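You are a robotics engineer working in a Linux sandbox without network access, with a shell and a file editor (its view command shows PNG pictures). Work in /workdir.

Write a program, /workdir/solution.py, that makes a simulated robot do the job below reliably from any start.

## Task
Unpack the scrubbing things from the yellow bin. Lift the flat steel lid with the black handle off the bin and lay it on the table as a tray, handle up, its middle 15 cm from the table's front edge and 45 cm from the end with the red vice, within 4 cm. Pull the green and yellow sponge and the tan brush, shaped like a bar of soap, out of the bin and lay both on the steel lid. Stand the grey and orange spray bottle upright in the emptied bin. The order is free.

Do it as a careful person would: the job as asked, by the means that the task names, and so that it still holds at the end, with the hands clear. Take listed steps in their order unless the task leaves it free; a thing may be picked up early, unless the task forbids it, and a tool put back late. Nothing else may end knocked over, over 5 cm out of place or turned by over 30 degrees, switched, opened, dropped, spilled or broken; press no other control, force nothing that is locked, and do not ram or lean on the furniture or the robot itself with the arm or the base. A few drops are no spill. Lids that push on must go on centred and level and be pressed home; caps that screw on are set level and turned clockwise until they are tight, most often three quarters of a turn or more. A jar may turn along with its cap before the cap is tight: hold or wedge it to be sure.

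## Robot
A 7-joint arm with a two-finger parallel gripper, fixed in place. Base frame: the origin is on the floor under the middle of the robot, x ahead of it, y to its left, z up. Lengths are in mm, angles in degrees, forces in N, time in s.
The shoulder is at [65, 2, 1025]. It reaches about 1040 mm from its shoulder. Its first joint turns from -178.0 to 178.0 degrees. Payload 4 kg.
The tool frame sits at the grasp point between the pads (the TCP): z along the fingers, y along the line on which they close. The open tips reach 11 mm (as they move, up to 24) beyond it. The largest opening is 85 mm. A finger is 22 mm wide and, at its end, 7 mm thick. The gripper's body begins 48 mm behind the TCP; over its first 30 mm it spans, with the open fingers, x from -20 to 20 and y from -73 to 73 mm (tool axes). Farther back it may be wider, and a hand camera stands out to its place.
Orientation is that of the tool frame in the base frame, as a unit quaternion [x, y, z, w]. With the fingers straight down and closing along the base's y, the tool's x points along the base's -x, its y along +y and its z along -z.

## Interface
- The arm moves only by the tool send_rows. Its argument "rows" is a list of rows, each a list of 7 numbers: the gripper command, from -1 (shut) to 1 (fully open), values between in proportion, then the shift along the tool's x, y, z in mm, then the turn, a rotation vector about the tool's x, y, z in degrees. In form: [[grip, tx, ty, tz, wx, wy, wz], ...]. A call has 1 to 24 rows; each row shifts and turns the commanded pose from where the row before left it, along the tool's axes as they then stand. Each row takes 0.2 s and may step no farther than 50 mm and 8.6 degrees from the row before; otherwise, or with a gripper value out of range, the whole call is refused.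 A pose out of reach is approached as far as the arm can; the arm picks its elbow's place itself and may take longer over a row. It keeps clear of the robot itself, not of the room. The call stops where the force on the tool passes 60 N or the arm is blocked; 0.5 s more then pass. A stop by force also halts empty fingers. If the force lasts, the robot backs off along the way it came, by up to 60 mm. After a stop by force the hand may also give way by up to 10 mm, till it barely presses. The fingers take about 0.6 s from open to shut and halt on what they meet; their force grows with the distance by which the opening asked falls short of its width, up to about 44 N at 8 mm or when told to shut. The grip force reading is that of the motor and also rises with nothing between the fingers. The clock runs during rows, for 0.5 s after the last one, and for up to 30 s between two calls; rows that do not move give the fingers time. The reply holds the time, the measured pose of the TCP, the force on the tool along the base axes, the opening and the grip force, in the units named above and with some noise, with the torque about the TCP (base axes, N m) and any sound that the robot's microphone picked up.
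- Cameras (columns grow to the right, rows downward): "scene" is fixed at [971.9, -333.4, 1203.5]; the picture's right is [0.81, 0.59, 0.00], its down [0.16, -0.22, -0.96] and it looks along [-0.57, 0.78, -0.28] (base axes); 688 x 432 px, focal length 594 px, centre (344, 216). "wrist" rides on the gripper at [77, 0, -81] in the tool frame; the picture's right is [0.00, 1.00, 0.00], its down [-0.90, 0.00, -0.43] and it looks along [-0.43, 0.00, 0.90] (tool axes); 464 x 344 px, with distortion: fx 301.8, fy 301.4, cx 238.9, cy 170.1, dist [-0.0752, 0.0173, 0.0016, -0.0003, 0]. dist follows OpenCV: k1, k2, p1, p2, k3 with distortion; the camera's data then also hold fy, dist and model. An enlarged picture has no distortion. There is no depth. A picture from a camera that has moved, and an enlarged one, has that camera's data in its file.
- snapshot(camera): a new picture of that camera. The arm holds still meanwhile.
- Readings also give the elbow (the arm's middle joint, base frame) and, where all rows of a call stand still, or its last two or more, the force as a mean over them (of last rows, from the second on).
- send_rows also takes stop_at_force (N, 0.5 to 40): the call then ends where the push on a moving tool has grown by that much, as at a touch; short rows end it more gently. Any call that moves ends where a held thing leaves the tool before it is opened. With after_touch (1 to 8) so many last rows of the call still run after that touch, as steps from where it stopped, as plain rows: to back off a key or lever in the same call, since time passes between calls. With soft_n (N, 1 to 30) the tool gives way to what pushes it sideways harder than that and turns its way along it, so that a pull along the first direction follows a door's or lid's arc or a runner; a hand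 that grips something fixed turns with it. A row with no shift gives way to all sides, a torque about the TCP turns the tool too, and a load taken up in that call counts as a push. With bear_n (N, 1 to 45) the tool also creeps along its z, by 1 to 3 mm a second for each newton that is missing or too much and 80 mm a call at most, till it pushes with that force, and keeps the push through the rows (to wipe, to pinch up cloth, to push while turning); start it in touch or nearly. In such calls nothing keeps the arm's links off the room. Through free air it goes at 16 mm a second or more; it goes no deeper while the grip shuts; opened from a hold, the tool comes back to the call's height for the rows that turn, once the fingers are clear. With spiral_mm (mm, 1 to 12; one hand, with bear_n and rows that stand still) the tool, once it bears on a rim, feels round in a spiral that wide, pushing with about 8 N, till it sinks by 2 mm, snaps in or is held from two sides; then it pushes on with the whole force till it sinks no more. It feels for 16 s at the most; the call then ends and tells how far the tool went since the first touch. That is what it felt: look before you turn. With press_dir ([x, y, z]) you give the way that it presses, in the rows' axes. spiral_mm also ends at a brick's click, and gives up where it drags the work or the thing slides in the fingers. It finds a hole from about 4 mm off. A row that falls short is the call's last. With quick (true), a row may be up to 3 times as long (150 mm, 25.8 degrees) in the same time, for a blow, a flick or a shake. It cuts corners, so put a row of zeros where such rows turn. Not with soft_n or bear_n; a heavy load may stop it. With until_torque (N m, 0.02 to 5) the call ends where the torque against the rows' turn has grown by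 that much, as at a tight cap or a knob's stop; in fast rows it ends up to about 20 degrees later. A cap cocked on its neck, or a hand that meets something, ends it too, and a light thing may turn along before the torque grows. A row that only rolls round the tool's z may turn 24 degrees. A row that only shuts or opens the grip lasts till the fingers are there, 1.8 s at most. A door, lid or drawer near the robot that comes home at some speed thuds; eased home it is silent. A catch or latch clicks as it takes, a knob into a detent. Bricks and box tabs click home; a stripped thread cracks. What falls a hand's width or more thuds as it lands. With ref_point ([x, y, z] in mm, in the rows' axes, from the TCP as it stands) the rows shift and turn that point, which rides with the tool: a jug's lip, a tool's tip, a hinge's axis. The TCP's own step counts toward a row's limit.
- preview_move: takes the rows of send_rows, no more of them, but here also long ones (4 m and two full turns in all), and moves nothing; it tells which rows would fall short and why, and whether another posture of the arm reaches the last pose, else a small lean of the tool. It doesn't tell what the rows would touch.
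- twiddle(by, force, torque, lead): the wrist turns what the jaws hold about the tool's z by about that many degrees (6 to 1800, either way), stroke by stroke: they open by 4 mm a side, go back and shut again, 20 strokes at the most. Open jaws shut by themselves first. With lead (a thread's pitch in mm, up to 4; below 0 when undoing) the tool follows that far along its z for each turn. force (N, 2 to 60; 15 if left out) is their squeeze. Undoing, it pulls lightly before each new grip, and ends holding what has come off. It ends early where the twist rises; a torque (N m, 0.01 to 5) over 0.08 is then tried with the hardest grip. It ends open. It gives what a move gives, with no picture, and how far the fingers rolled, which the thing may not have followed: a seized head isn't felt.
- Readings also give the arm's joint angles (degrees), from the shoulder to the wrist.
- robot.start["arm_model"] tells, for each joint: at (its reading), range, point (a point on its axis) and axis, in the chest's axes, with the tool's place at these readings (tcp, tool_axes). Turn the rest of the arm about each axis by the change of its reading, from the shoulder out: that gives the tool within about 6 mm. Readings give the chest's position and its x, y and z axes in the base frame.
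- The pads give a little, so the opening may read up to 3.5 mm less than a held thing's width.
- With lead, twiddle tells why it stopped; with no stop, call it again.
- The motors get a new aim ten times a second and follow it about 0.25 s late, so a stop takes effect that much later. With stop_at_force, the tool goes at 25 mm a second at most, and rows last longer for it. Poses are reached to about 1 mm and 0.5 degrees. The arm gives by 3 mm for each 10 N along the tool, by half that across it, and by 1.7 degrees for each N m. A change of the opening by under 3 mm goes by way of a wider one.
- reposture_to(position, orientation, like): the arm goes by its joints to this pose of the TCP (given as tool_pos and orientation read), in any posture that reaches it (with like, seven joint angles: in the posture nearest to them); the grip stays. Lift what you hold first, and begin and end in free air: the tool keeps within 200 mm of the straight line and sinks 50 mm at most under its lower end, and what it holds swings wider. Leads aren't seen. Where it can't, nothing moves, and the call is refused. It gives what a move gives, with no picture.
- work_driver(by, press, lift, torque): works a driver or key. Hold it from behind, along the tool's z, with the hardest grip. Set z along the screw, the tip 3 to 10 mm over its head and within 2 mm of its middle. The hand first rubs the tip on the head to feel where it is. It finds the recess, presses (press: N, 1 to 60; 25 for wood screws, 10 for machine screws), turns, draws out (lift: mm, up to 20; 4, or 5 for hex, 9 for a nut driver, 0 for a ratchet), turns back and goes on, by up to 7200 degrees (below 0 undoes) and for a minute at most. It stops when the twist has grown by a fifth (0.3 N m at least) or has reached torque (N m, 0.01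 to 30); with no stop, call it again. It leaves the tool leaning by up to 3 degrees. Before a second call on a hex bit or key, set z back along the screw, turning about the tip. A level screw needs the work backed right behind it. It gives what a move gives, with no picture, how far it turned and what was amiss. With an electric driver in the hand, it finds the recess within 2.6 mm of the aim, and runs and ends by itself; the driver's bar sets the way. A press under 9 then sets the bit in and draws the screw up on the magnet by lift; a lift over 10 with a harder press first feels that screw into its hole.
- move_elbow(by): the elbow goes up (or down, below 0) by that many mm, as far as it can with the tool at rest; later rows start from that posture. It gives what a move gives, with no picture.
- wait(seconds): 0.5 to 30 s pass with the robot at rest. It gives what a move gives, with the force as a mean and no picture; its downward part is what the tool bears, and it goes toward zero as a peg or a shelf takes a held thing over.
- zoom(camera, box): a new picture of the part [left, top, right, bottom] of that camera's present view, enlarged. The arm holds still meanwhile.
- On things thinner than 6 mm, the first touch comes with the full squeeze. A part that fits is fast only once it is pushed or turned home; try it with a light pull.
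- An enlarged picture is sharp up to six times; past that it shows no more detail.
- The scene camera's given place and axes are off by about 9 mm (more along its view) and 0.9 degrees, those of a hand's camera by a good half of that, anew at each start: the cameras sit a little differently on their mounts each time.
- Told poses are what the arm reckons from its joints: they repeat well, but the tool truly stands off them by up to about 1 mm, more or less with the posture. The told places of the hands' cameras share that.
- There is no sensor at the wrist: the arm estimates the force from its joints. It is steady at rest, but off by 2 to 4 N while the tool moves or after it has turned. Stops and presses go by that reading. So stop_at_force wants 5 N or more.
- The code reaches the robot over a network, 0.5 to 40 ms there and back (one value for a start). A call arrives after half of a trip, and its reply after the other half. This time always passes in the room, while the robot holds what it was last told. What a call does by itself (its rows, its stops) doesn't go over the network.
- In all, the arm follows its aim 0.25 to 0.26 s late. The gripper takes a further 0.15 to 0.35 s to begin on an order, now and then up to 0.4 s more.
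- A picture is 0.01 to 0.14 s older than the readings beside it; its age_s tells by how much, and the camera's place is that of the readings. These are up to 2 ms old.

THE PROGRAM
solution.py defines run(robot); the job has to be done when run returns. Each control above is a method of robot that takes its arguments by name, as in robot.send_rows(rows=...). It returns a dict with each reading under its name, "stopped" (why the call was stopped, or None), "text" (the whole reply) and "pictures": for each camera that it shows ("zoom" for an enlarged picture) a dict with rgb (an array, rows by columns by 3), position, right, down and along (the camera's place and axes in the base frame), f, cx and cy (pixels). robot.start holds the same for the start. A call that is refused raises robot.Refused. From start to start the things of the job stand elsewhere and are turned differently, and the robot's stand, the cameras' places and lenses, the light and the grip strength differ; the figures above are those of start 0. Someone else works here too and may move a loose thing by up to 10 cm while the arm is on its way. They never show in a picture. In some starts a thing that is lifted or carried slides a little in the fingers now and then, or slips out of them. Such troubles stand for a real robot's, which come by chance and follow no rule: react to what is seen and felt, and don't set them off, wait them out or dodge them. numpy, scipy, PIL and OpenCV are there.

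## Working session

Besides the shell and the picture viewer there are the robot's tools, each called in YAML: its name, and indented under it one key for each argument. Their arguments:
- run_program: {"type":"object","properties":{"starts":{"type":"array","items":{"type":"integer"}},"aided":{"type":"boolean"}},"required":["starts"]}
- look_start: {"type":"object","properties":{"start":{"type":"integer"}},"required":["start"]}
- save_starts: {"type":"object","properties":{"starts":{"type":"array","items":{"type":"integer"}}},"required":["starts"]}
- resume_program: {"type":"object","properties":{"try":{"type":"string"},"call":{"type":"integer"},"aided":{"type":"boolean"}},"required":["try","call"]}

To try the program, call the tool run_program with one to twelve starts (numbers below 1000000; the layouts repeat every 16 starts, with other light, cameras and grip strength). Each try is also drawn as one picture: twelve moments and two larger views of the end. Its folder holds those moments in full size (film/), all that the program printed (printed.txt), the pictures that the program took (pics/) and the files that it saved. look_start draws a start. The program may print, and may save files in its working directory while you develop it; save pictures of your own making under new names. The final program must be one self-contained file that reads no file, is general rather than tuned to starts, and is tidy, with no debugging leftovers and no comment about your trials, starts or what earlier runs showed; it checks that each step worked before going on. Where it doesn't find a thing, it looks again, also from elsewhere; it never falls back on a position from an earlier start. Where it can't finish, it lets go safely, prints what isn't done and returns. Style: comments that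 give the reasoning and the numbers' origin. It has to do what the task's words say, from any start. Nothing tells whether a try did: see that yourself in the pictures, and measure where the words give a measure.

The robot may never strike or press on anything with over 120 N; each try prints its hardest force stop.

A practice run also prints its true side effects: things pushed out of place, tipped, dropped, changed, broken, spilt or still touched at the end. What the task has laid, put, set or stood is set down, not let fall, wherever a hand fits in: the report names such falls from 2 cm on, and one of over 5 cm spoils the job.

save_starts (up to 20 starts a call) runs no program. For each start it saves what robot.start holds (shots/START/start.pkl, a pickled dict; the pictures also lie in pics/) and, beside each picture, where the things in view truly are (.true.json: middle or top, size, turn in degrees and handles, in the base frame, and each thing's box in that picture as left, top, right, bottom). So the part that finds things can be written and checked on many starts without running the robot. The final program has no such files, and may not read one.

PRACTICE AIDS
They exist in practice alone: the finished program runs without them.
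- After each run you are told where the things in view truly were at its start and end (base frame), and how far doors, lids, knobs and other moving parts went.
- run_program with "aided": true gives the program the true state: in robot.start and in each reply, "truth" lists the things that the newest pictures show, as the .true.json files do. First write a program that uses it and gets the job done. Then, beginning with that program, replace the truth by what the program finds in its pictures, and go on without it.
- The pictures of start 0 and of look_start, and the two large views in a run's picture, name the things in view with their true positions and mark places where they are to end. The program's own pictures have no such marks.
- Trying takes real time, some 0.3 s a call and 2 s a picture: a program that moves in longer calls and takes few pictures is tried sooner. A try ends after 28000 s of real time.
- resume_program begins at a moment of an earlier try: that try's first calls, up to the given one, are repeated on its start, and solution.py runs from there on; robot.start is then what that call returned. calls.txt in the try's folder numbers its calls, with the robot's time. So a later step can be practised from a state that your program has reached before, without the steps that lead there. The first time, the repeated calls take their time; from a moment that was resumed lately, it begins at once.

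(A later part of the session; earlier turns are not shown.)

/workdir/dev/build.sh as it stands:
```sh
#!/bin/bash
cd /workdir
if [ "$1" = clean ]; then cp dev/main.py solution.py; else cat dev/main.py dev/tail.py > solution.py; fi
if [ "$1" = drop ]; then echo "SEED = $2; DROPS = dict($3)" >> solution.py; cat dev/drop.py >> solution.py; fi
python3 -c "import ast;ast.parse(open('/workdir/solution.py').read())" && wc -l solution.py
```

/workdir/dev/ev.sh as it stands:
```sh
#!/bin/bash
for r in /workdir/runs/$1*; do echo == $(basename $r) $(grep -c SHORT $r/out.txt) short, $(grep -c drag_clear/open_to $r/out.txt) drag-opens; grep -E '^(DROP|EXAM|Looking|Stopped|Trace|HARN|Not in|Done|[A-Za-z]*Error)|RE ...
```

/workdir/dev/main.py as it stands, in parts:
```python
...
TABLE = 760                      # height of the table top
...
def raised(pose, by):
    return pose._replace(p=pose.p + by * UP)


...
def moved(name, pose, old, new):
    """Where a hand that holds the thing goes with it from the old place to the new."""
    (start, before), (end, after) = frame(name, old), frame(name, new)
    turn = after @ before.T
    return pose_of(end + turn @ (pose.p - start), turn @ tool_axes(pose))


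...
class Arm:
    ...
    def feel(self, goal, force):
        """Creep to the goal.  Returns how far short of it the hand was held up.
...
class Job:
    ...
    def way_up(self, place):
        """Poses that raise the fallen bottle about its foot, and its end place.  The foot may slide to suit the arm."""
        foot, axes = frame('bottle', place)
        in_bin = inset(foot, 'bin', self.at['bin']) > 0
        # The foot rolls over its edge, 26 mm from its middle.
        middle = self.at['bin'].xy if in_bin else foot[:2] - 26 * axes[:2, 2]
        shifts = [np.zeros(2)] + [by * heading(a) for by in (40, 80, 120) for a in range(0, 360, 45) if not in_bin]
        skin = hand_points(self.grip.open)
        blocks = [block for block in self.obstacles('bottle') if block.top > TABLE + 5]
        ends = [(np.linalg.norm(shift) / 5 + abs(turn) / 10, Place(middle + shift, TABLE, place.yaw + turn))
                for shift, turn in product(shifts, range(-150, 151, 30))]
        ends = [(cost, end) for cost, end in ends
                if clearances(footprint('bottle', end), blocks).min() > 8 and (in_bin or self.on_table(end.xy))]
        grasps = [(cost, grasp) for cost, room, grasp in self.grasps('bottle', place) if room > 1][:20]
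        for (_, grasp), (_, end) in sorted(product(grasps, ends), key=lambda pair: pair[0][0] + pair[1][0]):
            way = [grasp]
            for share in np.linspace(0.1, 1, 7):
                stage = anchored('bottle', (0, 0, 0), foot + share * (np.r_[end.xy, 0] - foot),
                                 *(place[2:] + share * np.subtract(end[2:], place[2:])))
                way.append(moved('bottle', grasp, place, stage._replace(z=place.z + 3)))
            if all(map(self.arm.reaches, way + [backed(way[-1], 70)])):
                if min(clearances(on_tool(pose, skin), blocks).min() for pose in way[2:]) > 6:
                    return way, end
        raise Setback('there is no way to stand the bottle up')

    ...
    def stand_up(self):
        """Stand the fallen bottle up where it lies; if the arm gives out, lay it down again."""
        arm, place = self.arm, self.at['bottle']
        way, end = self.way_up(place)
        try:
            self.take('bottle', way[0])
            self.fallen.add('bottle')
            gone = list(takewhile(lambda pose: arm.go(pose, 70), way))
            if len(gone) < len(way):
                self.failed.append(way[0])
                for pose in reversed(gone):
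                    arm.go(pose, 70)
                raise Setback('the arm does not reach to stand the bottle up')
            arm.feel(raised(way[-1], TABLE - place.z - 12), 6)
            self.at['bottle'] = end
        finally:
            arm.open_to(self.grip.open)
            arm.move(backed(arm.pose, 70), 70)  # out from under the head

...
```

run_program:
  starts: [301,303,306,309,312,314]
  aided: true

```text
start 301: the program ran to its end; ended at 1571 s after 601 calls; force stops 0; side effects: spray was dropped, not set down; degreaser spray was let fall 20 cm into its place; picture: runs/028_start301/film.png
truly, at the start (base frame, mm): bath lid middle [425.0, 480.0, 901.0], turned -48.0 degrees; table front strip top [445.0, 375.0, 760.0], turned -45.0 degrees; sponge middle [465.0, 436.0, 780.0]; parts brush middle [398.0, 510.0, 781.0], turned -48.0 degrees; degreaser spray middle [674.0, 182.0, 872.0], turned -164.0 degrees; parts bin middle [435.0, 469.0, 822.0], turned 42.0 degrees; brushed motor middle [498.0, 596.0, 779.0], turned 136.0 degrees
truly, at the end (base frame, mm): bath lid middle [156.0, 688.0, 776.0], turned -45.0 degrees; table front strip top [445.0, 375.0, 760.0], turned -45.0 degrees; sponge middle [238.0, 644.0, 782.0]; parts brush middle [119.0, 649.0, 783.0], turned -45.0 degrees; degreaser spray middle [445.0, 468.0, 876.0], turned 47.0 degrees; motor bin top [447.0, 472.0, 764.0], turned 48.0 degrees; degreaser spray trigger middle [425.0, 445.0, 944.0], turned to -0.0 degrees (shut 0.0, open 20.0); parts bin middle [447.0, 472.0, 822.0], turned 48.0 degrees; brushed motor middle [498.0, 596.0, 779.0], turned 136.0 degrees; brushless motor middle [475.0, 663.0, 775.0], turned -138.0 degrees; hollow-ended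 pulley middle [593.0, 521.0, 790.0], turned to 0.0 degrees (shut 0.0, open 360.0); motor bell middle [464.0, 676.0, 774.0], turned to 0.1 degrees (shut 0.0, open 360.0); five-way motor plug middle [585.0, 492.0, 764.0], turned 32.0 degrees
truly, parts that move: degreaser spray trigger turns from 0 (shut) to 20 (open) degrees: -0 at the start, -0 to -0 on the way, -0 at the end; hollow-ended pulley turns from 0 (shut) to 360 (open) degrees: 0 at the start, 0 to 0 on the way, 0 at the end; pinion turns from 0 (shut) to 360 (open) degrees: -0 at the start, -0 to -0 on the way, -0 at the end; pinion turns from 0 (shut) to 360 (open) degrees: -0 at the start, -0 to -0 on the way, -0 at the end; brass gear turns from 0 (shut) to 360 (open) degrees: 0 at the start, 0 to 0 on the way, 0 at the end; pinion turns from 0 (shut) to 360 (open) degrees: -0 at the start, -0 to -0 on the way, -0 at the end; motor bell turns from 0 (shut) to 360 (open) degrees: 0.1 at the start, 0.1 to 0.1 on the way, 0.1 at the end; large flanged pulley turns from 0 (shut) to 360 (open) degrees: 0 at the start, 0 to 0 on the way, 0 at the end
e bottle out again
Looking again: the bottle left the fingers.
Done: the lid is on the table with the brush and the sponge on it, and the bottle stands in the bin.
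GOAL [157.2 687.6] true [155. 693.]

start 303: the program ran to its end; ended at 1388 s after 433 calls; force stops 0; side effects: spray tipped; can motor was pushed out of place; motor bin was pushed out of place; spray was dropped, not set down; degreaser spray was let fall 21 cm into its place; picture: runs/028_start303/film.png
truly, at the start (base frame, mm): bath lid middle [395.0, 503.0, 901.0], turned -36.0 degrees; table front strip top [445.0, 375.0, 760.0], turned -45.0 degrees; sponge middle [444.0, 467.0, 780.0]; parts brush middle [362.0, 526.0, 781.0], turned -36.0 degrees; degreaser spray middle [493.0, 218.0, 872.0], turned 61.0 degrees; degreaser spray trigger middle [478.0, 191.0, 940.0], turned to -0.0 degrees (shut 0.0, open 20.0)
truly, at the end (base frame, mm): bath lid middle [167.0, 686.0, 776.0], turned -46.0 degrees; table front strip top [445.0, 375.0, 760.0], turned -45.0 degrees; sponge middle [248.0, 642.0, 782.0]; parts brush middle [128.0, 652.0, 783.0], turned -46.0 degrees; degreaser spray middle [539.0, 546.0, 826.0], turned -79.0 degrees; parts bin middle [469.0, 520.0, 822.0], turned 81.0 degrees; five-way motor plug middle [591.0, 497.0, 764.0], turned 17.0 degrees; motor lead middle [610.0, 477.0, 766.0]; hollow-ended pulley middle [628.0, 516.0, 790.0], turned to -0.0 degrees (shut 0.0, open 360.0); pinion middle [653.0, 470.0, 790.0], turned to -0.0 degrees (shut 0.0, open 360.0); brushed motor middle [503.0, 620.0, 779.0], turned 131.0 degrees; ferrite-lead round stepper motor middle [628.0, 517.0, 770.0], turned 3.0 degrees; brass-pinion round stepper motor middle [651.0, 470.0, 771.0], turned -100.0 degrees; motor lead middle [582.0, 600.0, 771.0]; ferrite clip middle [610.0, 570.0, 768.0], turned 48.0 degrees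; brass gear middle [566.0, 672.0, 818.0], turned to 0.0 degrees (shut 0.0, open 360.0)
truly, parts that move: degreaser spray trigger turns from 0 (shut) to 20 (open) degrees: -0 at the start, -0 to -0 on the way, -0 at the end; hollow-ended pulley turns from 0 (shut) to 360 (open) degrees: 0 at the start, 0 to 0 on the way, -0 at the end; brass gear turns from 0 (shut) to 360 (open) degrees: 0 at the start, 0 to 0 on the way, 0 at the end; pinion turns from 0 (shut) to 360 (open) degrees: -0 at the start, -0 to -0 on the way, -0 at the end; motor bell turns from 0 (shut) to 360 (open) degrees: 0.1 at the start, 0.1 to 0.1 on the way, 0.1 at the end; large flanged pulley turns from 0 (shut) to 360 (open) degrees: 0 at the start, 0 to 0 on the way, 0 at the end; vice jaw slides from 0 (shut) to 80 (open) mm: 0 at the start, 0 to 0 on the way, 0 at the end; vice screw bar turns from 0 (shut) to 200 (open) degrees: 0 at the start, 0 to 0 on the way, 0 at the end
 is no way to stand the bottle up.
HARNESS gives up Counter({'bottle': 6, 'survey': 1, 'lid': 1, 'brush': 1, 'sponge': 1})
Not in place, or not seen to be: bottle.
GOAL [154.  699.4] true [155. 693.]

start 306: the program ran to its end; ended at 1551 s after 581 calls; force stops 0; side effects: spray was dropped, not set down; degreaser spray was let fall 6 cm into its place; picture: runs/028_start306/film.png
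truly, at the start (base frame, mm): bath lid middle [459.0, 361.0, 901.0], turned -139.0 degrees; degreaser spray middle [596.0, 273.0, 872.0], turned -175.0 degrees; degreaser spray trigger middle [627.0, 276.0, 940.0], turned to -0.0 degrees (shut 0.0, open 20.0); parts bin middle [448.0, 351.0, 822.0], turned -49.0 degrees; pinion middle [688.0, 434.0, 790.0], turned to -0.0 degrees (shut 0.0, open 360.0); brushed motor middle [533.0, 561.0, 779.0], turned 136.0 degrees; brass-pinion round stepper motor middle [686.0, 435.0, 771.0], turned -101.0 degrees; phase wire middle [486.0, 599.0, 767.0]; phase wire middle [483.0, 603.0, 766.0]; phase wire middle [479.0, 606.0, 765.0]; motor lead middle [617.0, 565.0, 771.0]; ferrite clip middle [656.0, 535.0, 767.0], turned 7.0 degrees; end-stop lead middle [731.0, 467.0, 782.0]; brushless motor middle [511.0, 628.0, 775.0], turned -138.0 degrees; brass gear middle [601.0, 636.0, 818.0], turned to 0.0 degrees (shut 0.0, open 360.0); black-faced round stepper motor middle [727.0, 462.0, 768.0], turned -115.0 degrees
truly, at the end (base frame, mm): bath lid middle [191.0, 655.0, 776.0], turned -45.0 degrees; sponge middle [239.0, 575.0, 782.0]; parts brush middle [226.0, 694.0, 783.0], turned -44.0 degrees; degreaser spray middle [450.0, 355.0, 876.0], turned -141.0 degrees; degreaser spray trigger middle [474.0, 374.0, 944.0], turned to -0.0 degrees (shut 0.0, open 20.0); parts bin middle [448.0, 354.0, 822.0], turned -52.0 degrees
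truly, parts that move: degreaser spray trigger turns from 0 (shut) to 20 (open) degrees: -0 at the start, -0 to -0 on the way, -0 at the end; pinion turns from 0 (shut) to 360 (open) degrees: -0 at the start, -0 to -0 on the way, -0 at the end; brass gear turns from 0 (shut) to 360 (open) degrees: 0 at the start, 0 to 0 on the way, 0 at the end; hollow-ended pulley turns from 0 (shut) to 360 (open) degrees: 0 at the start, 0 to 0 on the way, 0 at the end; pinion turns from 0 (shut) to 360 (open) degrees: -0 at the start, -0 to -0 on the way, -0 at the end; pinion turns from 0 (shut) to 360 (open) degrees: -0 at the start, -0 to -0 on the way, -0 at the end; pinion turns from 0 (shut) to 360 (open) degrees: -0 at the start, -0 to -0 on the way, -0 at the end; motor bell turns from 0 (shut) to 360 (open) degrees: 0.1 at the start, 0.1 to 0.1 on the way, 0.1 at the end
 left the fingers.
Looking again: the bottle left the fingers.
Done: the lid is on the table with the brush and the sponge on it, and the bottle stands in the bin.
GOAL [191.2 655.5] true [191. 658.]

start 309: the program ran to its end; ended at 1094 s after 371 calls; force stops 0; side effects: spray tipped; spray was dropped, not set down; degreaser spray was let fall 11 cm into its place; picture: runs/028_start309/film.png
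truly, at the start (base frame, mm): bath lid middle [486.0, 358.0, 901.0], turned -41.0 degrees; sponge middle [531.0, 318.0, 780.0]; parts brush middle [456.0, 384.0, 781.0], turned -41.0 degrees; degreaser spray middle [799.0, 93.0, 872.0], turned 172.0 degrees
truly, at the end (base frame, mm): bath lid middle [264.0, 653.0, 776.0], turned -45.0 degrees; table front strip top [551.0, 340.0, 760.0], turned -45.0 degrees; sponge middle [279.0, 583.0, 782.0]; parts brush middle [310.0, 680.0, 783.0], turned -44.0 degrees; degreaser spray middle [521.0, 296.0, 818.0], turned -159.0 degrees; motor bin top [490.0, 324.0, 764.0], turned 39.0 degrees; degreaser spray trigger middle [573.0, 246.0, 837.0], turned to -0.0 degrees (shut 0.0, open 20.0); parts bin middle [490.0, 324.0, 822.0], turned 39.0 degrees; motor lead middle [715.0, 440.0, 766.0]; five-way motor plug middle [691.0, 457.0, 764.0], turned 32.0 degrees; brass-pinion round stepper motor middle [756.0, 435.0, 771.0], turned -101.0 degrees
truly, parts that move: hollow-ended pulley turns from 0 (shut) to 360 (open) degrees: 0 at the start, 0 to 0 on the way, 0 at the end; degreaser spray trigger turns from 0 (shut) to 20 (open) degrees: -0 at the start, -0 to -0 on the way, -0 at the end; pinion turns from 0 (shut) to 360 (open) degrees: -0 at the start, -0 to -0 on the way, -0 at the end; motor bell turns from 0 (shut) to 360 (open) degrees: 0.1 at the start, 0.1 to 0.1 on the way, 0.1 at the end; large flanged pulley turns from 0 (shut) to 360 (open) degrees: 0 at the start, 0 to 0 on the way, 0 at the end; vice jaw slides from 0 (shut) to 80 (open) mm: 0 at the start, 0 to 0 on the way, 0 at the end; brass gear turns from 0 (shut) to 360 (open) degrees: 0 at the start, 0 to 0 on the way, 0 at the end; tester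 power key slides from 0 (shut) to 2 (open) mm: -0 at the start, -0 to -0 on the way, -0 at the end
nd met something above the bottle.
HARNESS gives up Counter({'bottle': 6, 'survey': 1, 'lid': 1, 'brush': 1, 'sponge': 1})
Not in place, or not seen to be: bottle.
GOAL [262.1 653.9] true [261. 658.]

start 312: the program ran to its end; ended at 916 s after 300 calls; force stops 0; side effects: spray tipped; spray was dropped, not set down; degreaser spray was let fall 15 cm into its place; picture: runs/028_start312/film.png
truly, at the start (base frame, mm): bath lid middle [509.0, 270.0, 901.0], turned -34.0 degrees; sponge middle [558.0, 236.0, 780.0]; parts brush middle [476.0, 292.0, 781.0], turned -34.0 degrees; degreaser spray middle [814.0, 70.0, 872.0], turned 161.0 degrees
truly, at the end (base frame, mm): bath lid middle [224.0, 617.0, 776.0], turned -45.0 degrees; table front strip top [516.0, 304.0, 760.0], turned -45.0 degrees; sponge middle [142.0, 662.0, 782.0]; parts brush middle [258.0, 655.0, 783.0], turned -45.0 degrees; degreaser spray middle [863.0, 71.0, 801.0], turned 155.0 degrees; motor bin top [521.0, 261.0, 764.0], turned 56.0 degrees; parts bin middle [521.0, 261.0, 822.0], turned 56.0 degrees
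truly, parts that move: degreaser spray trigger turns from 0 (shut) to 20 (open) degrees: -0 at the start, -0 to -0 on the way, -0 at the end; pinion turns from 0 (shut) to 360 (open) degrees: -0 at the start, -0 to -0 on the way, -0 at the end; hollow-ended pulley turns from 0 (shut) to 360 (open) degrees: 0 at the start, 0 to 0 on the way, 0 at the end; motor bell turns from 0 (shut) to 360 (open) degrees: 0.1 at the start, 0.1 to 0.1 on the way, 0.1 at the end; large flanged pulley turns from 0 (shut) to 360 (open) degrees: 0 at the start, 0 to 0 on the way, 0 at the end; vice jaw slides from 0 (shut) to 80 (open) mm: 0 at the start, 0 to 0 on the way, 0 at the end; tester power key slides from 0 (shut) to 2 (open) mm: -0 at the start, -0 to -0 on the way, -0 at the end; pinion turns from 0 (shut) to 360 (open) degrees: -0 at the start, -0 to -0 on the way, -0 at the end
 is no way to stand the bottle up.
HARNESS gives up Counter({'bottle': 6, 'survey': 1, 'lid': 1, 'brush': 1, 'sponge': 1})
Not in place, or not seen to be: bottle.
GOAL [224.1 618.3] true [226. 622.]

start 314: the program ran to its end; ended at 1268 s after 487 calls; force stops 0; side effects: none; picture: runs/028_start314/film.png
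truly, at the start (base frame, mm): bath lid middle [369.0, 404.0, 901.0], turned -19.0 degrees; sponge middle [426.0, 384.0, 780.0]; parts brush middle [331.0, 417.0, 781.0], turned -19.0 degrees; degreaser spray middle [627.0, 230.0, 872.0], turned -141.0 degrees; parts bin middle [383.0, 399.0, 822.0], turned 71.0 degrees
truly, at the end (base frame, mm): bath lid middle [168.0, 685.0, 776.0], turned -45.0 degrees; table front strip top [445.0, 375.0, 760.0], turned -45.0 degrees; sponge middle [211.0, 604.0, 782.0]; parts brush middle [204.0, 722.0, 783.0], turned -46.0 degrees; degreaser spray middle [425.0, 373.0, 876.0], turned 160.0 degrees; motor bin top [419.0, 373.0, 764.0], turned 70.0 degrees; degreaser spray trigger middle [453.0, 363.0, 944.0], turned to -0.0 degrees (shut 0.0, open 20.0); parts bin middle [419.0, 373.0, 822.0], turned 70.0 degrees
truly, parts that move: degreaser spray trigger turns from 0 (shut) to 20 (open) degrees: -0 at the start, -0 to -0 on the way, -0 at the end; hollow-ended pulley turns from 0 (shut) to 360 (open) degrees: 0 at the start, 0 to 0 on the way, 0 at the end; pinion turns from 0 (shut) to 360 (open) degrees: -0 at the start, -0 to -0 on the way, -0 at the end; pinion turns from 0 (shut) to 360 (open) degrees: -0 at the start, -0 to -0 on the way, -0 at the end; pinion turns from 0 (shut) to 360 (open) degrees: -0 at the start, -0 to -0 on the way, -0 at the end; motor bell turns from 0 (shut) to 360 (open) degrees: 0.1 at the start, 0.1 to 0.1 on the way, 0.1 at the end; large flanged pulley turns from 0 (shut) to 360 (open) degrees: 0 at the start, 0 to 0 on the way, 0 at the end; vice jaw slides from 0 (shut) to 80 (open) mm: 0 at the start, 0 to 0 on the way, 0 at the end
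e bottle out again
Looking again: the bottle left the fingers.
Done: the lid is on the table with the brush and the sponge on it, and the bottle stands in the bin.
GOAL [153.  700.2] true [155. 693.]
```

```bash
cd /workdir; dev/ev.sh 028 40; cp dev/main.py solution.py
```

```text
== 028_start301 0 short, 0 drag-opens
DROP bottle [526.7 352.8 383. ] bin-local [145.3  -9.3]
  REFUSED it found no way there; nothing moved
  E0 bottle (524 378 z761 y39 p3 r-70) true (529, 388, 823, -140.0, 68)
  E1 bottle (604 279 z760 y9 p0 r0) true (612, 282, 872, -170.0, 0)
  E2 bottle (602 278 z760 y9 p0 r0) true (611, 281, 872, -171.0, 0)
  REFUSED it found no way there; nothing moved
HARNESS takes the bottle out again
  REFUSED it found no way there; nothing moved
  E3 bottle (418 502 z764 y44 p0 r0) true (422, 508, 876, -135.0, 0)
  REFUSED it found no way there; nothing moved
HARNESS takes the bottle out again
DROP bottle [429.7 482.3 382.8] bin-local [22.7 -3.5]
  REFUSED it found no way there; nothing moved
  E4 bottle (432 483 z764 y40 p0 r0) true (437, 489, 876, -140.0, 0)
  REFUSED it found no way there; nothing moved
HARNESS takes the bottle out again
DROP bottle [425.7 451.8 382.6] bin-local [ 41.1 -27.7]
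  REFUSED it found no way there; nothing moved
  E5 bottle (469 451 z764 y-114 p-3 r-75) true (470, 449, 818, 63.0, 75)
  REFUSED it found no way there; nothing moved
  E6 bottle (438 469 z764 y-103 p0 r0) true (436, 465, 876, 77.0, 0)
  REFUSED it found no way there; nothing moved
Done
== 028_start303 6 short, 0 drag-opens
DROP bottle [444.  391.3 382. ] bin-local [ 89.3 -65.1]
  E0 bottle (484 516 z763 y-91 p-2 r-74) true (484, 513, 819, 85.0, 74)
  REFUSED it found no way there; nothing moved
  E1 bottle (440 516 z764 y285 p0 r0) true (440, 509, 876, 106.0, 0)
  > there was no room to set the bottle down.
  REFUSED it found no way there; nothing moved
HARNESS takes the bottle out again
DROP bottle [456.7 488.8 382.3] bin-local [ 12.3 -31.4]
  E2 bottle (540 542 z761 y97 p1 r69) true (539, 546, 826, -79.0, 69)
  > there is no way to stand the bottle up.
  E3 bottle (540 542 z764 y97 p2 r69) true (539, 546, 826, -79.0, 69)
  > there is no way to stand the bottle up.
  E4 bottle (539 542 z765 y97 p1 r70) true (539, 546, 826, -79.0, 69)
  > there is no way to stand the bottle up.
  E5 bottle (540 542 z764 y97 p1 r70) true (539, 546, 826, -79.0, 69)
  > there is no way to stand the bottle up.
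  E6 bottle (539 542 z764 y98 p1 r70) true (539, 546, 826, -79.0, 69)
  > there is no way to stand the bottle up.
  E7 bottle (540 542 z764 y97 p1 r69) true (539, 546, 826, -79.0, 69)
  > there is no way to stand the bottle up.
HARNESS gives up Counter({'bottle': 6, 'survey': 1, 'lid': 1, 'brush': 1, 'sponge': 1})
Not in place, or not seen to be: bottle.
== 028_start306 1 short, 0 drag-opens
  REFUSED it found no way there; nothing moved
  E0 bottle (587 274 z760 y4 p0 r0) true (594, 275, 872, -176.0, 0)
DROP bottle [569.2 265.5 338.8] bin-local [-35.6 144.9]
  E1 bottle (576 268 z760 y363 p0 r0) true (583, 268, 872, -176.0, 0)
HARNESS takes the bottle out again
  REFUSED it found no way there; nothing moved
DROP bottle [577.6 269.4 310.9] bin-local [-45.4 147.5]
  E2 bottle (579 268 z760 y335 p0 r0) true (585, 265, 872, 154.0, 0)
HARNESS takes the bottle out again
  REFUSED it found no way there; nothing moved
DROP bottle [492.9 316.6 383.3] bin-local [-13.   56.4]
  REFUSED it found no way there; nothing moved
  E3 bottle (473 403 z760 y39 p-1 r-44) true (474, 408, 860, -143.0, 44)
  REFUSED it found no way there; nothing moved
  E4 bottle (424 387 z760 y47 p-0 r-38) true (426, 391, 865, -135.0, 39)
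  REFUSED it found no way there; nothing moved
  E5 bottle (439 348 z764 y47 p0 r0) true (443, 353, 876, -133.0, 0)
  REFUSED it found no way there; nothing moved
  E6 bottle (482 319 z761 y44 p0 r26) true (487, 322, 875, -135.0, 25)
  REFUSED it found no way there; nothing moved
  E7 bottle (445 351 z764 y43 p0 r0) true (450, 355, 876, -136.0, 0)
Done
== 028_start309 4 short, 0 drag-opens
  REFUSED it found no way there; nothing moved
DROP bottle [497.1 349.3 367.7] bin-local [-0.7  0.5]
  REFUSED it found no way there; nothing moved
  E0 bottle (515 287 z760 y22 p-3 r72) true (519, 287, 822, -155.0, 72)
  > the arm does not reach to stand the bottle up.
  REFUSED it found no way there; nothing moved
  E1 bottle (517 295 z760 y18 p0 r73) true (522, 295, 819, -159.0, 74)
  > the hand met something above the bottle.
  REFUSED it found no way there; nothing moved
  E2 bottle (517 295 z760 y18 p1 r73) true (522, 295, 818, -159.0, 74)
  > the hand met something above the bottle.
  REFUSED it found no way there; nothing moved
  E3 bottle (517 295 z760 y18 p0 r73) true (521, 295, 818, -159.0, 74)
  > the hand met something above the bottle.
  REFUSED it found no way there; nothing moved
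  E4 bottle (516 295 z760 y18 p1 r73) true (521, 295, 818, -159.0, 74)
  > the hand met something above the bottle.
  REFUSED it found no way there; nothing moved
  E5 bottle (517 295 z760 y18 p-0 r74) true (521, 296, 818, -159.0, 74)
  > the hand met something above the bottle.
HARNESS gives up Counter({'bottle': 6, 'survey': 1, 'lid': 1, 'brush': 1, 'sponge': 1})
Not in place, or not seen to be: bottle.
== 028_start312 0 short, 0 drag-opens
  REFUSED it found no way there; nothing moved
DROP bottle [686.6 153.4 296.3] bin-local [198.2   2.2]
  E0 bottle (859 74 z760 y-10 p86 r15) true (863, 71, 801, 155.0, 85)
  > there is no way to stand the bottle up.
  E1 bottle (859 73 z760 y-43 p86 r-18) true (863, 71, 801, 155.0, 85)
  > there is no way to stand the bottle up.
  E2 bottle (859 73 z760 y-46 p86 r-21) true (863, 71, 801, 155.0, 85)
  > there is no way to stand the bottle up.
  E3 bottle (859 73 z760 y-47 p86 r-21) true (863, 71, 801, 155.0, 85)
  > there is no way to stand the bottle up.
  E4 bottle (859 74 z760 y-46 p86 r-20) true (863, 71, 801, 155.0, 85)
  > there is no way to stand the bottle up.
  E5 bottle (859 74 z760 y-49 p86 r-24) true (863, 71, 801, 155.0, 85)
  > there is no way to stand the bottle up.
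HARNESS gives up Counter({'bottle': 6, 'survey': 1, 'lid': 1, 'brush': 1, 'sponge': 1})
Not in place, or not seen to be: bottle.
== 028_start314 1 short, 0 drag-opens
  REFUSED it found no way there; nothing moved
DROP bottle [551.2 277.4 376.3] bin-local [198.8 -60.5]
  REFUSED it found no way there; nothing moved
  E0 bottle (552 277 z760 y49 p0 r0) true (557, 283, 872, -131.0, 0)
  REFUSED it found no way there; nothing moved
  E1 bottle (552 277 z760 y50 p0 r0) true (556, 282, 872, -131.0, 0)
  REFUSED it found no way there; nothing moved
HARNESS takes the bottle out again
  REFUSED it found no way there; nothing moved
DROP bottle [561.5 268.8 313.4] bin-local [211.7 -65. ]
  E2 bottle (562 270 z760 y64 p0 r0) true (564, 276, 872, -116.0, 0)
  REFUSED it found no way there; nothing moved
HARNESS takes the bottle out again
  REFUSED it found no way there; nothing moved
DROP bottle [419.7 376.7 381.8] bin-local [ 41.3 -11.7]
  REFUSED it found no way there; nothing moved
  E3 bottle (471 336 z768 y14 p75 r38) true (475, 331, 822, -168.0, 76)
  REFUSED it found no way there; nothing moved
  E4 bottle (473 387 z764 y12 p0 r0) true (479, 387, 876, -166.0, 0)
Done
```

```bash
cd /workdir; awk '/^DROP/{f=1} f' runs/028_start309/out.txt | grep -v -E '^    (locate|free)|pic [0-9]' | cut -c1-210 | sed -n 18,75p; echo; for r in runs/025*; do grep -c REFUSED $r/out.txt; done | tr '\n' ' '
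```

```text
  #157 t=377.9 find/search/examine/examine/look/travel/hmove [505.0, 109.5, 1060.7] F [0.1, -2.6, 2.0] w 84.8 0.1 [-39  29 -32  93 -38  73 112] E1394  
  #159 t=379.0 find/search/examine/examine/look/unwind/travel/hmove [505.0, 109.2, 1099.9] F [-0.2, -1.5, 0.2] w 84.8 0.1 [-39  26 -33  89 -38  78 107] E1404  
  REFUSED it found no way there; nothing moved
  #160 REPOSTURE t=385.1 [382.9, 408.0, 1100.0] [49 16 -4 81  1 66 -1] E1430 
  #161 t=388.8 find/search/examine/examine/look/travel/hmove [345.4, 359.5, 1060.5] F [1.1, -0.4, 1.3] w 84.8 0.0 [  96   26   20   94   43   76 -116] E1402  
  #163 t=389.8 find/search/examine/examine/look/unwind/travel/hmove [345.2, 359.5, 1100.3] F [-0.3, 0.4, 0.8] w 84.8 0.1 [  96   23   20   90   43   81 -111] E1410  
  #164 REPOSTURE t=396.1 [472.9, 264.7, 1129.2] [34 11  2 82 -1 69  1] E1438 
EXAM bottle (513 291 z762 y38 p-30 r60) (515 287 z760 y22 p-3 r72) true (519, 287, 822, -155.0, 72)
  #166 REPOSTURE t=431.9 [531.8, 254.6, 1100.2] [ 24  37   0  45  -8 104 -97] E1361 
  #167 t=434.3 stand_up/take/approach/travel/hmove [531.7, 254.2, 907.5] F [0.3, -0.9, 0.9] w 84.8 0.0 [ 24  41   1  73  -8  72 -92] E1340  
  #168 t=435.9 stand_up/take/open_to [531.7, 254.2, 907.4] F [0.0, -0.9, 0.8] w 46.1 0.0 [ 24  41   1  73  -8  72 -92] E1340  
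  #170 t=438.0 stand_up/take/feel/hmove [532.4, 255.0, 875.3] F [-1.5, 0.1, 0.4] w 46.1 0.0 [ 24  43   1  75  -8  67 -92] E1331  
  #172 t=440.4 stand_up/take/feel/hmove [526.6, 257.3, 840.0] F [1.0, 1.6, 0.0] w 46.1 0.1 [ 25  45   1  78  -9  62 -91] E1321  
      truth degreaser spray [519.0, 287.0, 822.0] -> [519.0, 290.0, 819.0] -156.0 74 rel [ -8.  33. -21.]
  #173 t=442.4 stand_up/take/open_to [526.5, 257.3, 840.1] F [0.0, -0.4, -0.7] w 31.2 37.9 [ 25  45   1  78  -8  62 -91] E1321  
  #174 t=443.5 stand_up/take/open_to [526.5, 257.4, 840.1] F [-0.2, -0.3, -0.8] w 31.2 37.6 [ 25  45   1  78  -8  62 -91] E1321  
  #175 t=444.2 stand_up/hmove [526.5, 257.4, 840.1] F [-0.4, -0.2, 2.3] w 31.2 37.8 [ 25  45   1  78  -8  62 -91] E1321  
  #176 t=446.2 stand_up/hmove [530.9, 259.7, 854.1] F [1.6, 0.1, -3.6] w 29.5 31.1 [ 31  45   4  75  -3  66 -96] E1320  
      truth degreaser spray [520.0, 291.0, 819.0] -> [525.0, 292.0, 829.0] -156.0 67 rel [ -6.  32. -25.]
      truth parts bin [484.0, 319.0, 822.0] -> [487.0, 322.0, 822.0] 42.0 0 rel [-44.  62. -32.]
  #177 t=448.1 stand_up/hmove [532.7, 267.6, 878.1] F [0.8, -0.1, -6.3] w 28.8 36.4 [  39   45    7   72    6   71 -101] E1321  
      truth degreaser spray [525.0, 292.0, 829.0] -> [527.0, 295.0, 847.0] -153.0 56 rel [ -6.  27. -31.]
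  #178 t=450.0 stand_up/hmove [530.7, 279.0, 894.4] F [2.5, 1.0, -7.4] w 28.8 35.9 [  47   47   11   69   13   75 -106] E1312  
      truth degreaser spray [527.0, 295.0, 847.0] -> [526.0, 301.0, 859.0] -149.0 45 rel [ -5.  22. -35.]
  #179 t=451.9 stand_up/hmove [525.3, 290.1, 906.5] F [2.5, -1.3, -3.3] w 28.8 35.7 [  55   48   15   69   20   77 -110] E1302  
      truth degreaser spray [526.0, 301.0, 859.0] -> [523.0, 306.0, 868.0] -145.0 36 rel [ -2.  16. -38.]
  #180 t=453.9 stand_up/hmove [512.5, 303.5, 912.7] F [1.2, -0.5, -4.1] w 28.4 34.7 [  64   50   18   71   28   77 -116] E1290  
      truth degreaser spray [523.0, 306.0, 868.0] -> [513.0, 315.0, 873.0] -141.0 29 rel [  0.  12. -40.]
  #181 t=455.8 stand_up/hmove [498.4, 314.6, 916.1] F [2.7, -0.6, 2.1] w 28.4 34.0 [  72   54   22   74   34   78 -122] E1271  
      truth degreaser spray [513.0, 315.0, 873.0] -> [502.0, 322.0, 876.0] -137.0 23 rel [  4.   7. -40.]
  #182 t=457.7 stand_up/hmove [481.8, 325.7, 917.4] F [8.0, 1.9, 12.1] w 28.4 33.7 [  80   58   25   78   40   78 -129] E1246  
      truth degreaser spray [502.0, 322.0, 876.0] -> [490.0, 330.0, 878.0] -132.0 16 rel [  8.   4. -39.]
  SHORT [479.1 324.1 911. ] [-47.7  65.    0. ] [481.8 325.7 917.4] [-47.5  65.6   1.1] [  80.   58.   25.   78.   40.   78. -129.] 0] joints allow a turn about the tool's z of: [110.0, -320.0] chest position: 
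  #183 ELBOW [481.4, 325.9, 917.4] [  76   57   18   77   46   81 -132] 
  #184 t=459.6 stand_up/hmove [481.9, 324.0, 917.3] F [10.4, 1.9, 21.5] w 28.4 34.3 [  75   57   18   77   45   81 -132] E1254  
      truth degreaser spray [490.0, 331.0, 878.0] -> [490.0, 329.0, 878.0] -133.0 17 rel [  8.   5. -39.]
  SHORT [479.1 324.1 911. ] [-47.7  65.    0. ] [481.9 324.  917.3] [-48.1  65.1   1.1] [  75.   57.   18.   77.   45.   81. -132.] 1] joints allow a turn about the tool's z of: [120.0, -320.0] chest position: 
  #185 t=461.7 stand_up/hmove [492.3, 313.3, 898.6] F [1.4, 0.6, -5.8] w 28.4 33.2 [  68   54   13   73   38   80 -123] E1269  
      truth degreaser spray [490.0, 329.0, 878.0] -> [491.0, 325.0, 863.0] -137.0 42 rel [ -1.  12. -36.]
  SHORT [498.  314.9 914.5] [-52.1  54.3  -1.3] [492.3 313.3 898.6] [-51.9  53.5  -3.9] [  68.   54.   13.   73.   38.   80. -123.] 0] joints allow a turn about the tool's z of: [120.0, -310.0] chest position: 
  #186 ELBOW [492.1, 313.4, 899.4] [  68   54   14   73   38   80 -123] 
      truth degreaser spray [491.0, 325.0, 863.0] -> [491.0, 325.0, 863.0] -137.0 41 rel [ -1.  12. -36.]
  #187 t=464.0 stand_up/hmove [498.6, 315.3, 915.0] F [2.4, 0.8, -5.8] w 28.4 32.9 [  68   53   14   73   39   80 -124] E1275  
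      truth degreaser spray [491.0, 325.0, 863.0] -> [502.0, 324.0, 875.0] -136.0 25 rel [  3.   9. -40.]
  #188 t=465.9 stand_up/hmove [513.0, 303.0, 912.4] F [1.1, 1.0, -5.3] w 28.4 33.5 [  60   50   11   70   32   79 -118] E1292  
      truth degreaser spray [502.0, 324.0, 875.0] -> [513.0, 315.0, 872.0] -140.0 30 rel [  0.  12. -40.]
  #189 t=467.8 stand_up/hmove [524.8, 290.5, 904.8] F [0.7, 1.3, -6.0] w 28.4 33.1 [  52   48    8   68   25   78 -113] E1303  
      truth degreaser spray [513.0, 315.0, 872.0] -> [522.0, 308.0, 867.0] -145.0 39 rel [ -3.  18. -38.]
  #190 t=469.7 stand_up/hmove [530.4, 278.6, 894.8] F [1.4, 0.2, -6.2] w 28.4 33.8 [  44   46    5   69   18   75 -109] E1314  
      truth degreaser spray [522.0, 308.0, 867.0] -> [525.0, 302.0, 860.0] -149.0 49 rel [ -5.  23. -35.]
  #191 t=471.6 stand_up/hmove [533.1, 268.0, 876.9] F [1.2, -0.6, -5.7] w 28.4 32.8 [  36   46    1   71   10   72 -104] E1318  
      truth degreaser spray [525.0, 302.0, 860.0] -> [526.0, 297.0, 847.0] -153.0 61 rel [ -7.  29. -30.]
  #192 t=473.5 stand_up/hmove [529.8, 260.4, 857.2] F [1.9, -0.6, -6.5] w 28.4 33.2 [ 28  45  -3  75   2  66 -99] E1322  
      truth degreaser spray [526.0, 297.0, 847.0] -> [523.0, 295.0, 834.0] -157.0 71 rel [ -7.  35. -23.]
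      truth parts bin [486.0, 322.0, 822.0] -> [488.0, 323.0, 822.0] 42.0 0 rel [-42.  63. -35.]
  #193 t=475.2 stand_up/hmove [527.4, 257.9, 842.8] F [-0.7, -0.6, 2.5] w 28.4 33.6 [ 21  45  -7  78  -2  62 -96] E1320  
      truth degreaser spray [523.0, 295.0, 834.0] -> [522.0, 295.0, 823.0] -159.0 77 rel [ -5.  37. -20.]
      truth parts bin [488.0, 323.0, 822.0] -> [490.0, 324.0, 822.0] 39.0 0 rel [-37.  66. -21.]

3 3 1 2 1 1 1 1 1 3 
```

View /workdir/runs/028_start309/film.png

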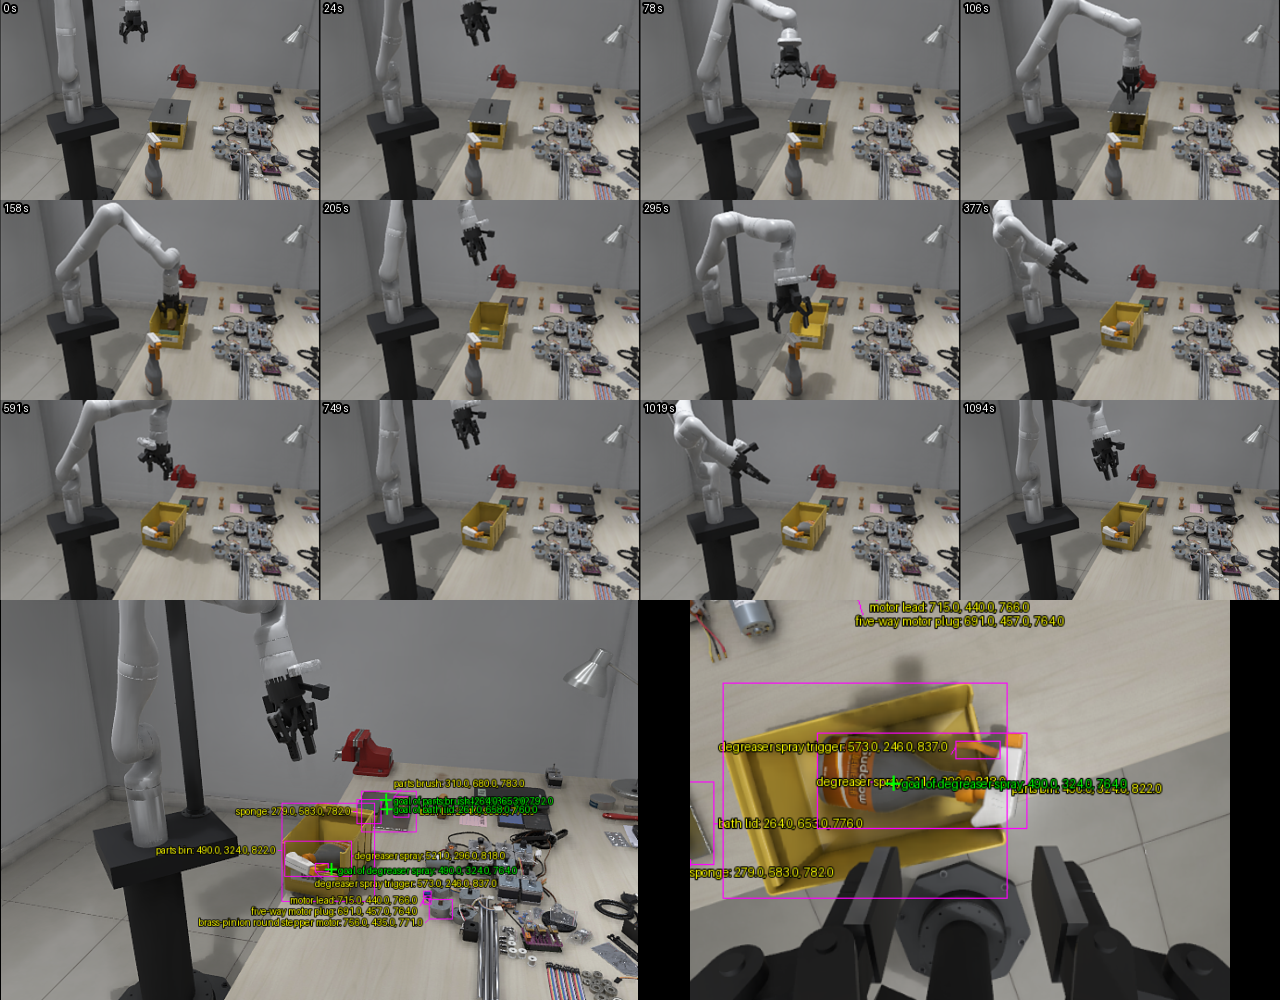

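```bash
cd /workdir; python3 - <<'EOF'
s = open('dev/main.py').read()
def rep(a, b):
    global s
    assert s.count(a) == 1, (s.count(a), a)
    s = s.replace(a, b)
rep("""                way.append(moved('bottle', grasp, place, stage._replace(z=place.z + 3)))
""", """                # Once the bottle hangs, its foot is kept 15 mm up, as it may have slid in the fingers.
                way.append(moved('bottle', grasp, place, stage._replace(z=place.z + 3 + 12 * share ** 3)))
""")
rep("arm.feel(raised(way[-1], TABLE - place.z - 12), 6)", "arm.feel(raised(way[-1], TABLE - place.z - 24), 6)")
open('dev/main.py','w').write(s)
EOF
cp dev/main.py dev/main_029.py; dev/build.sh
```

```text
1538 solution.py
```

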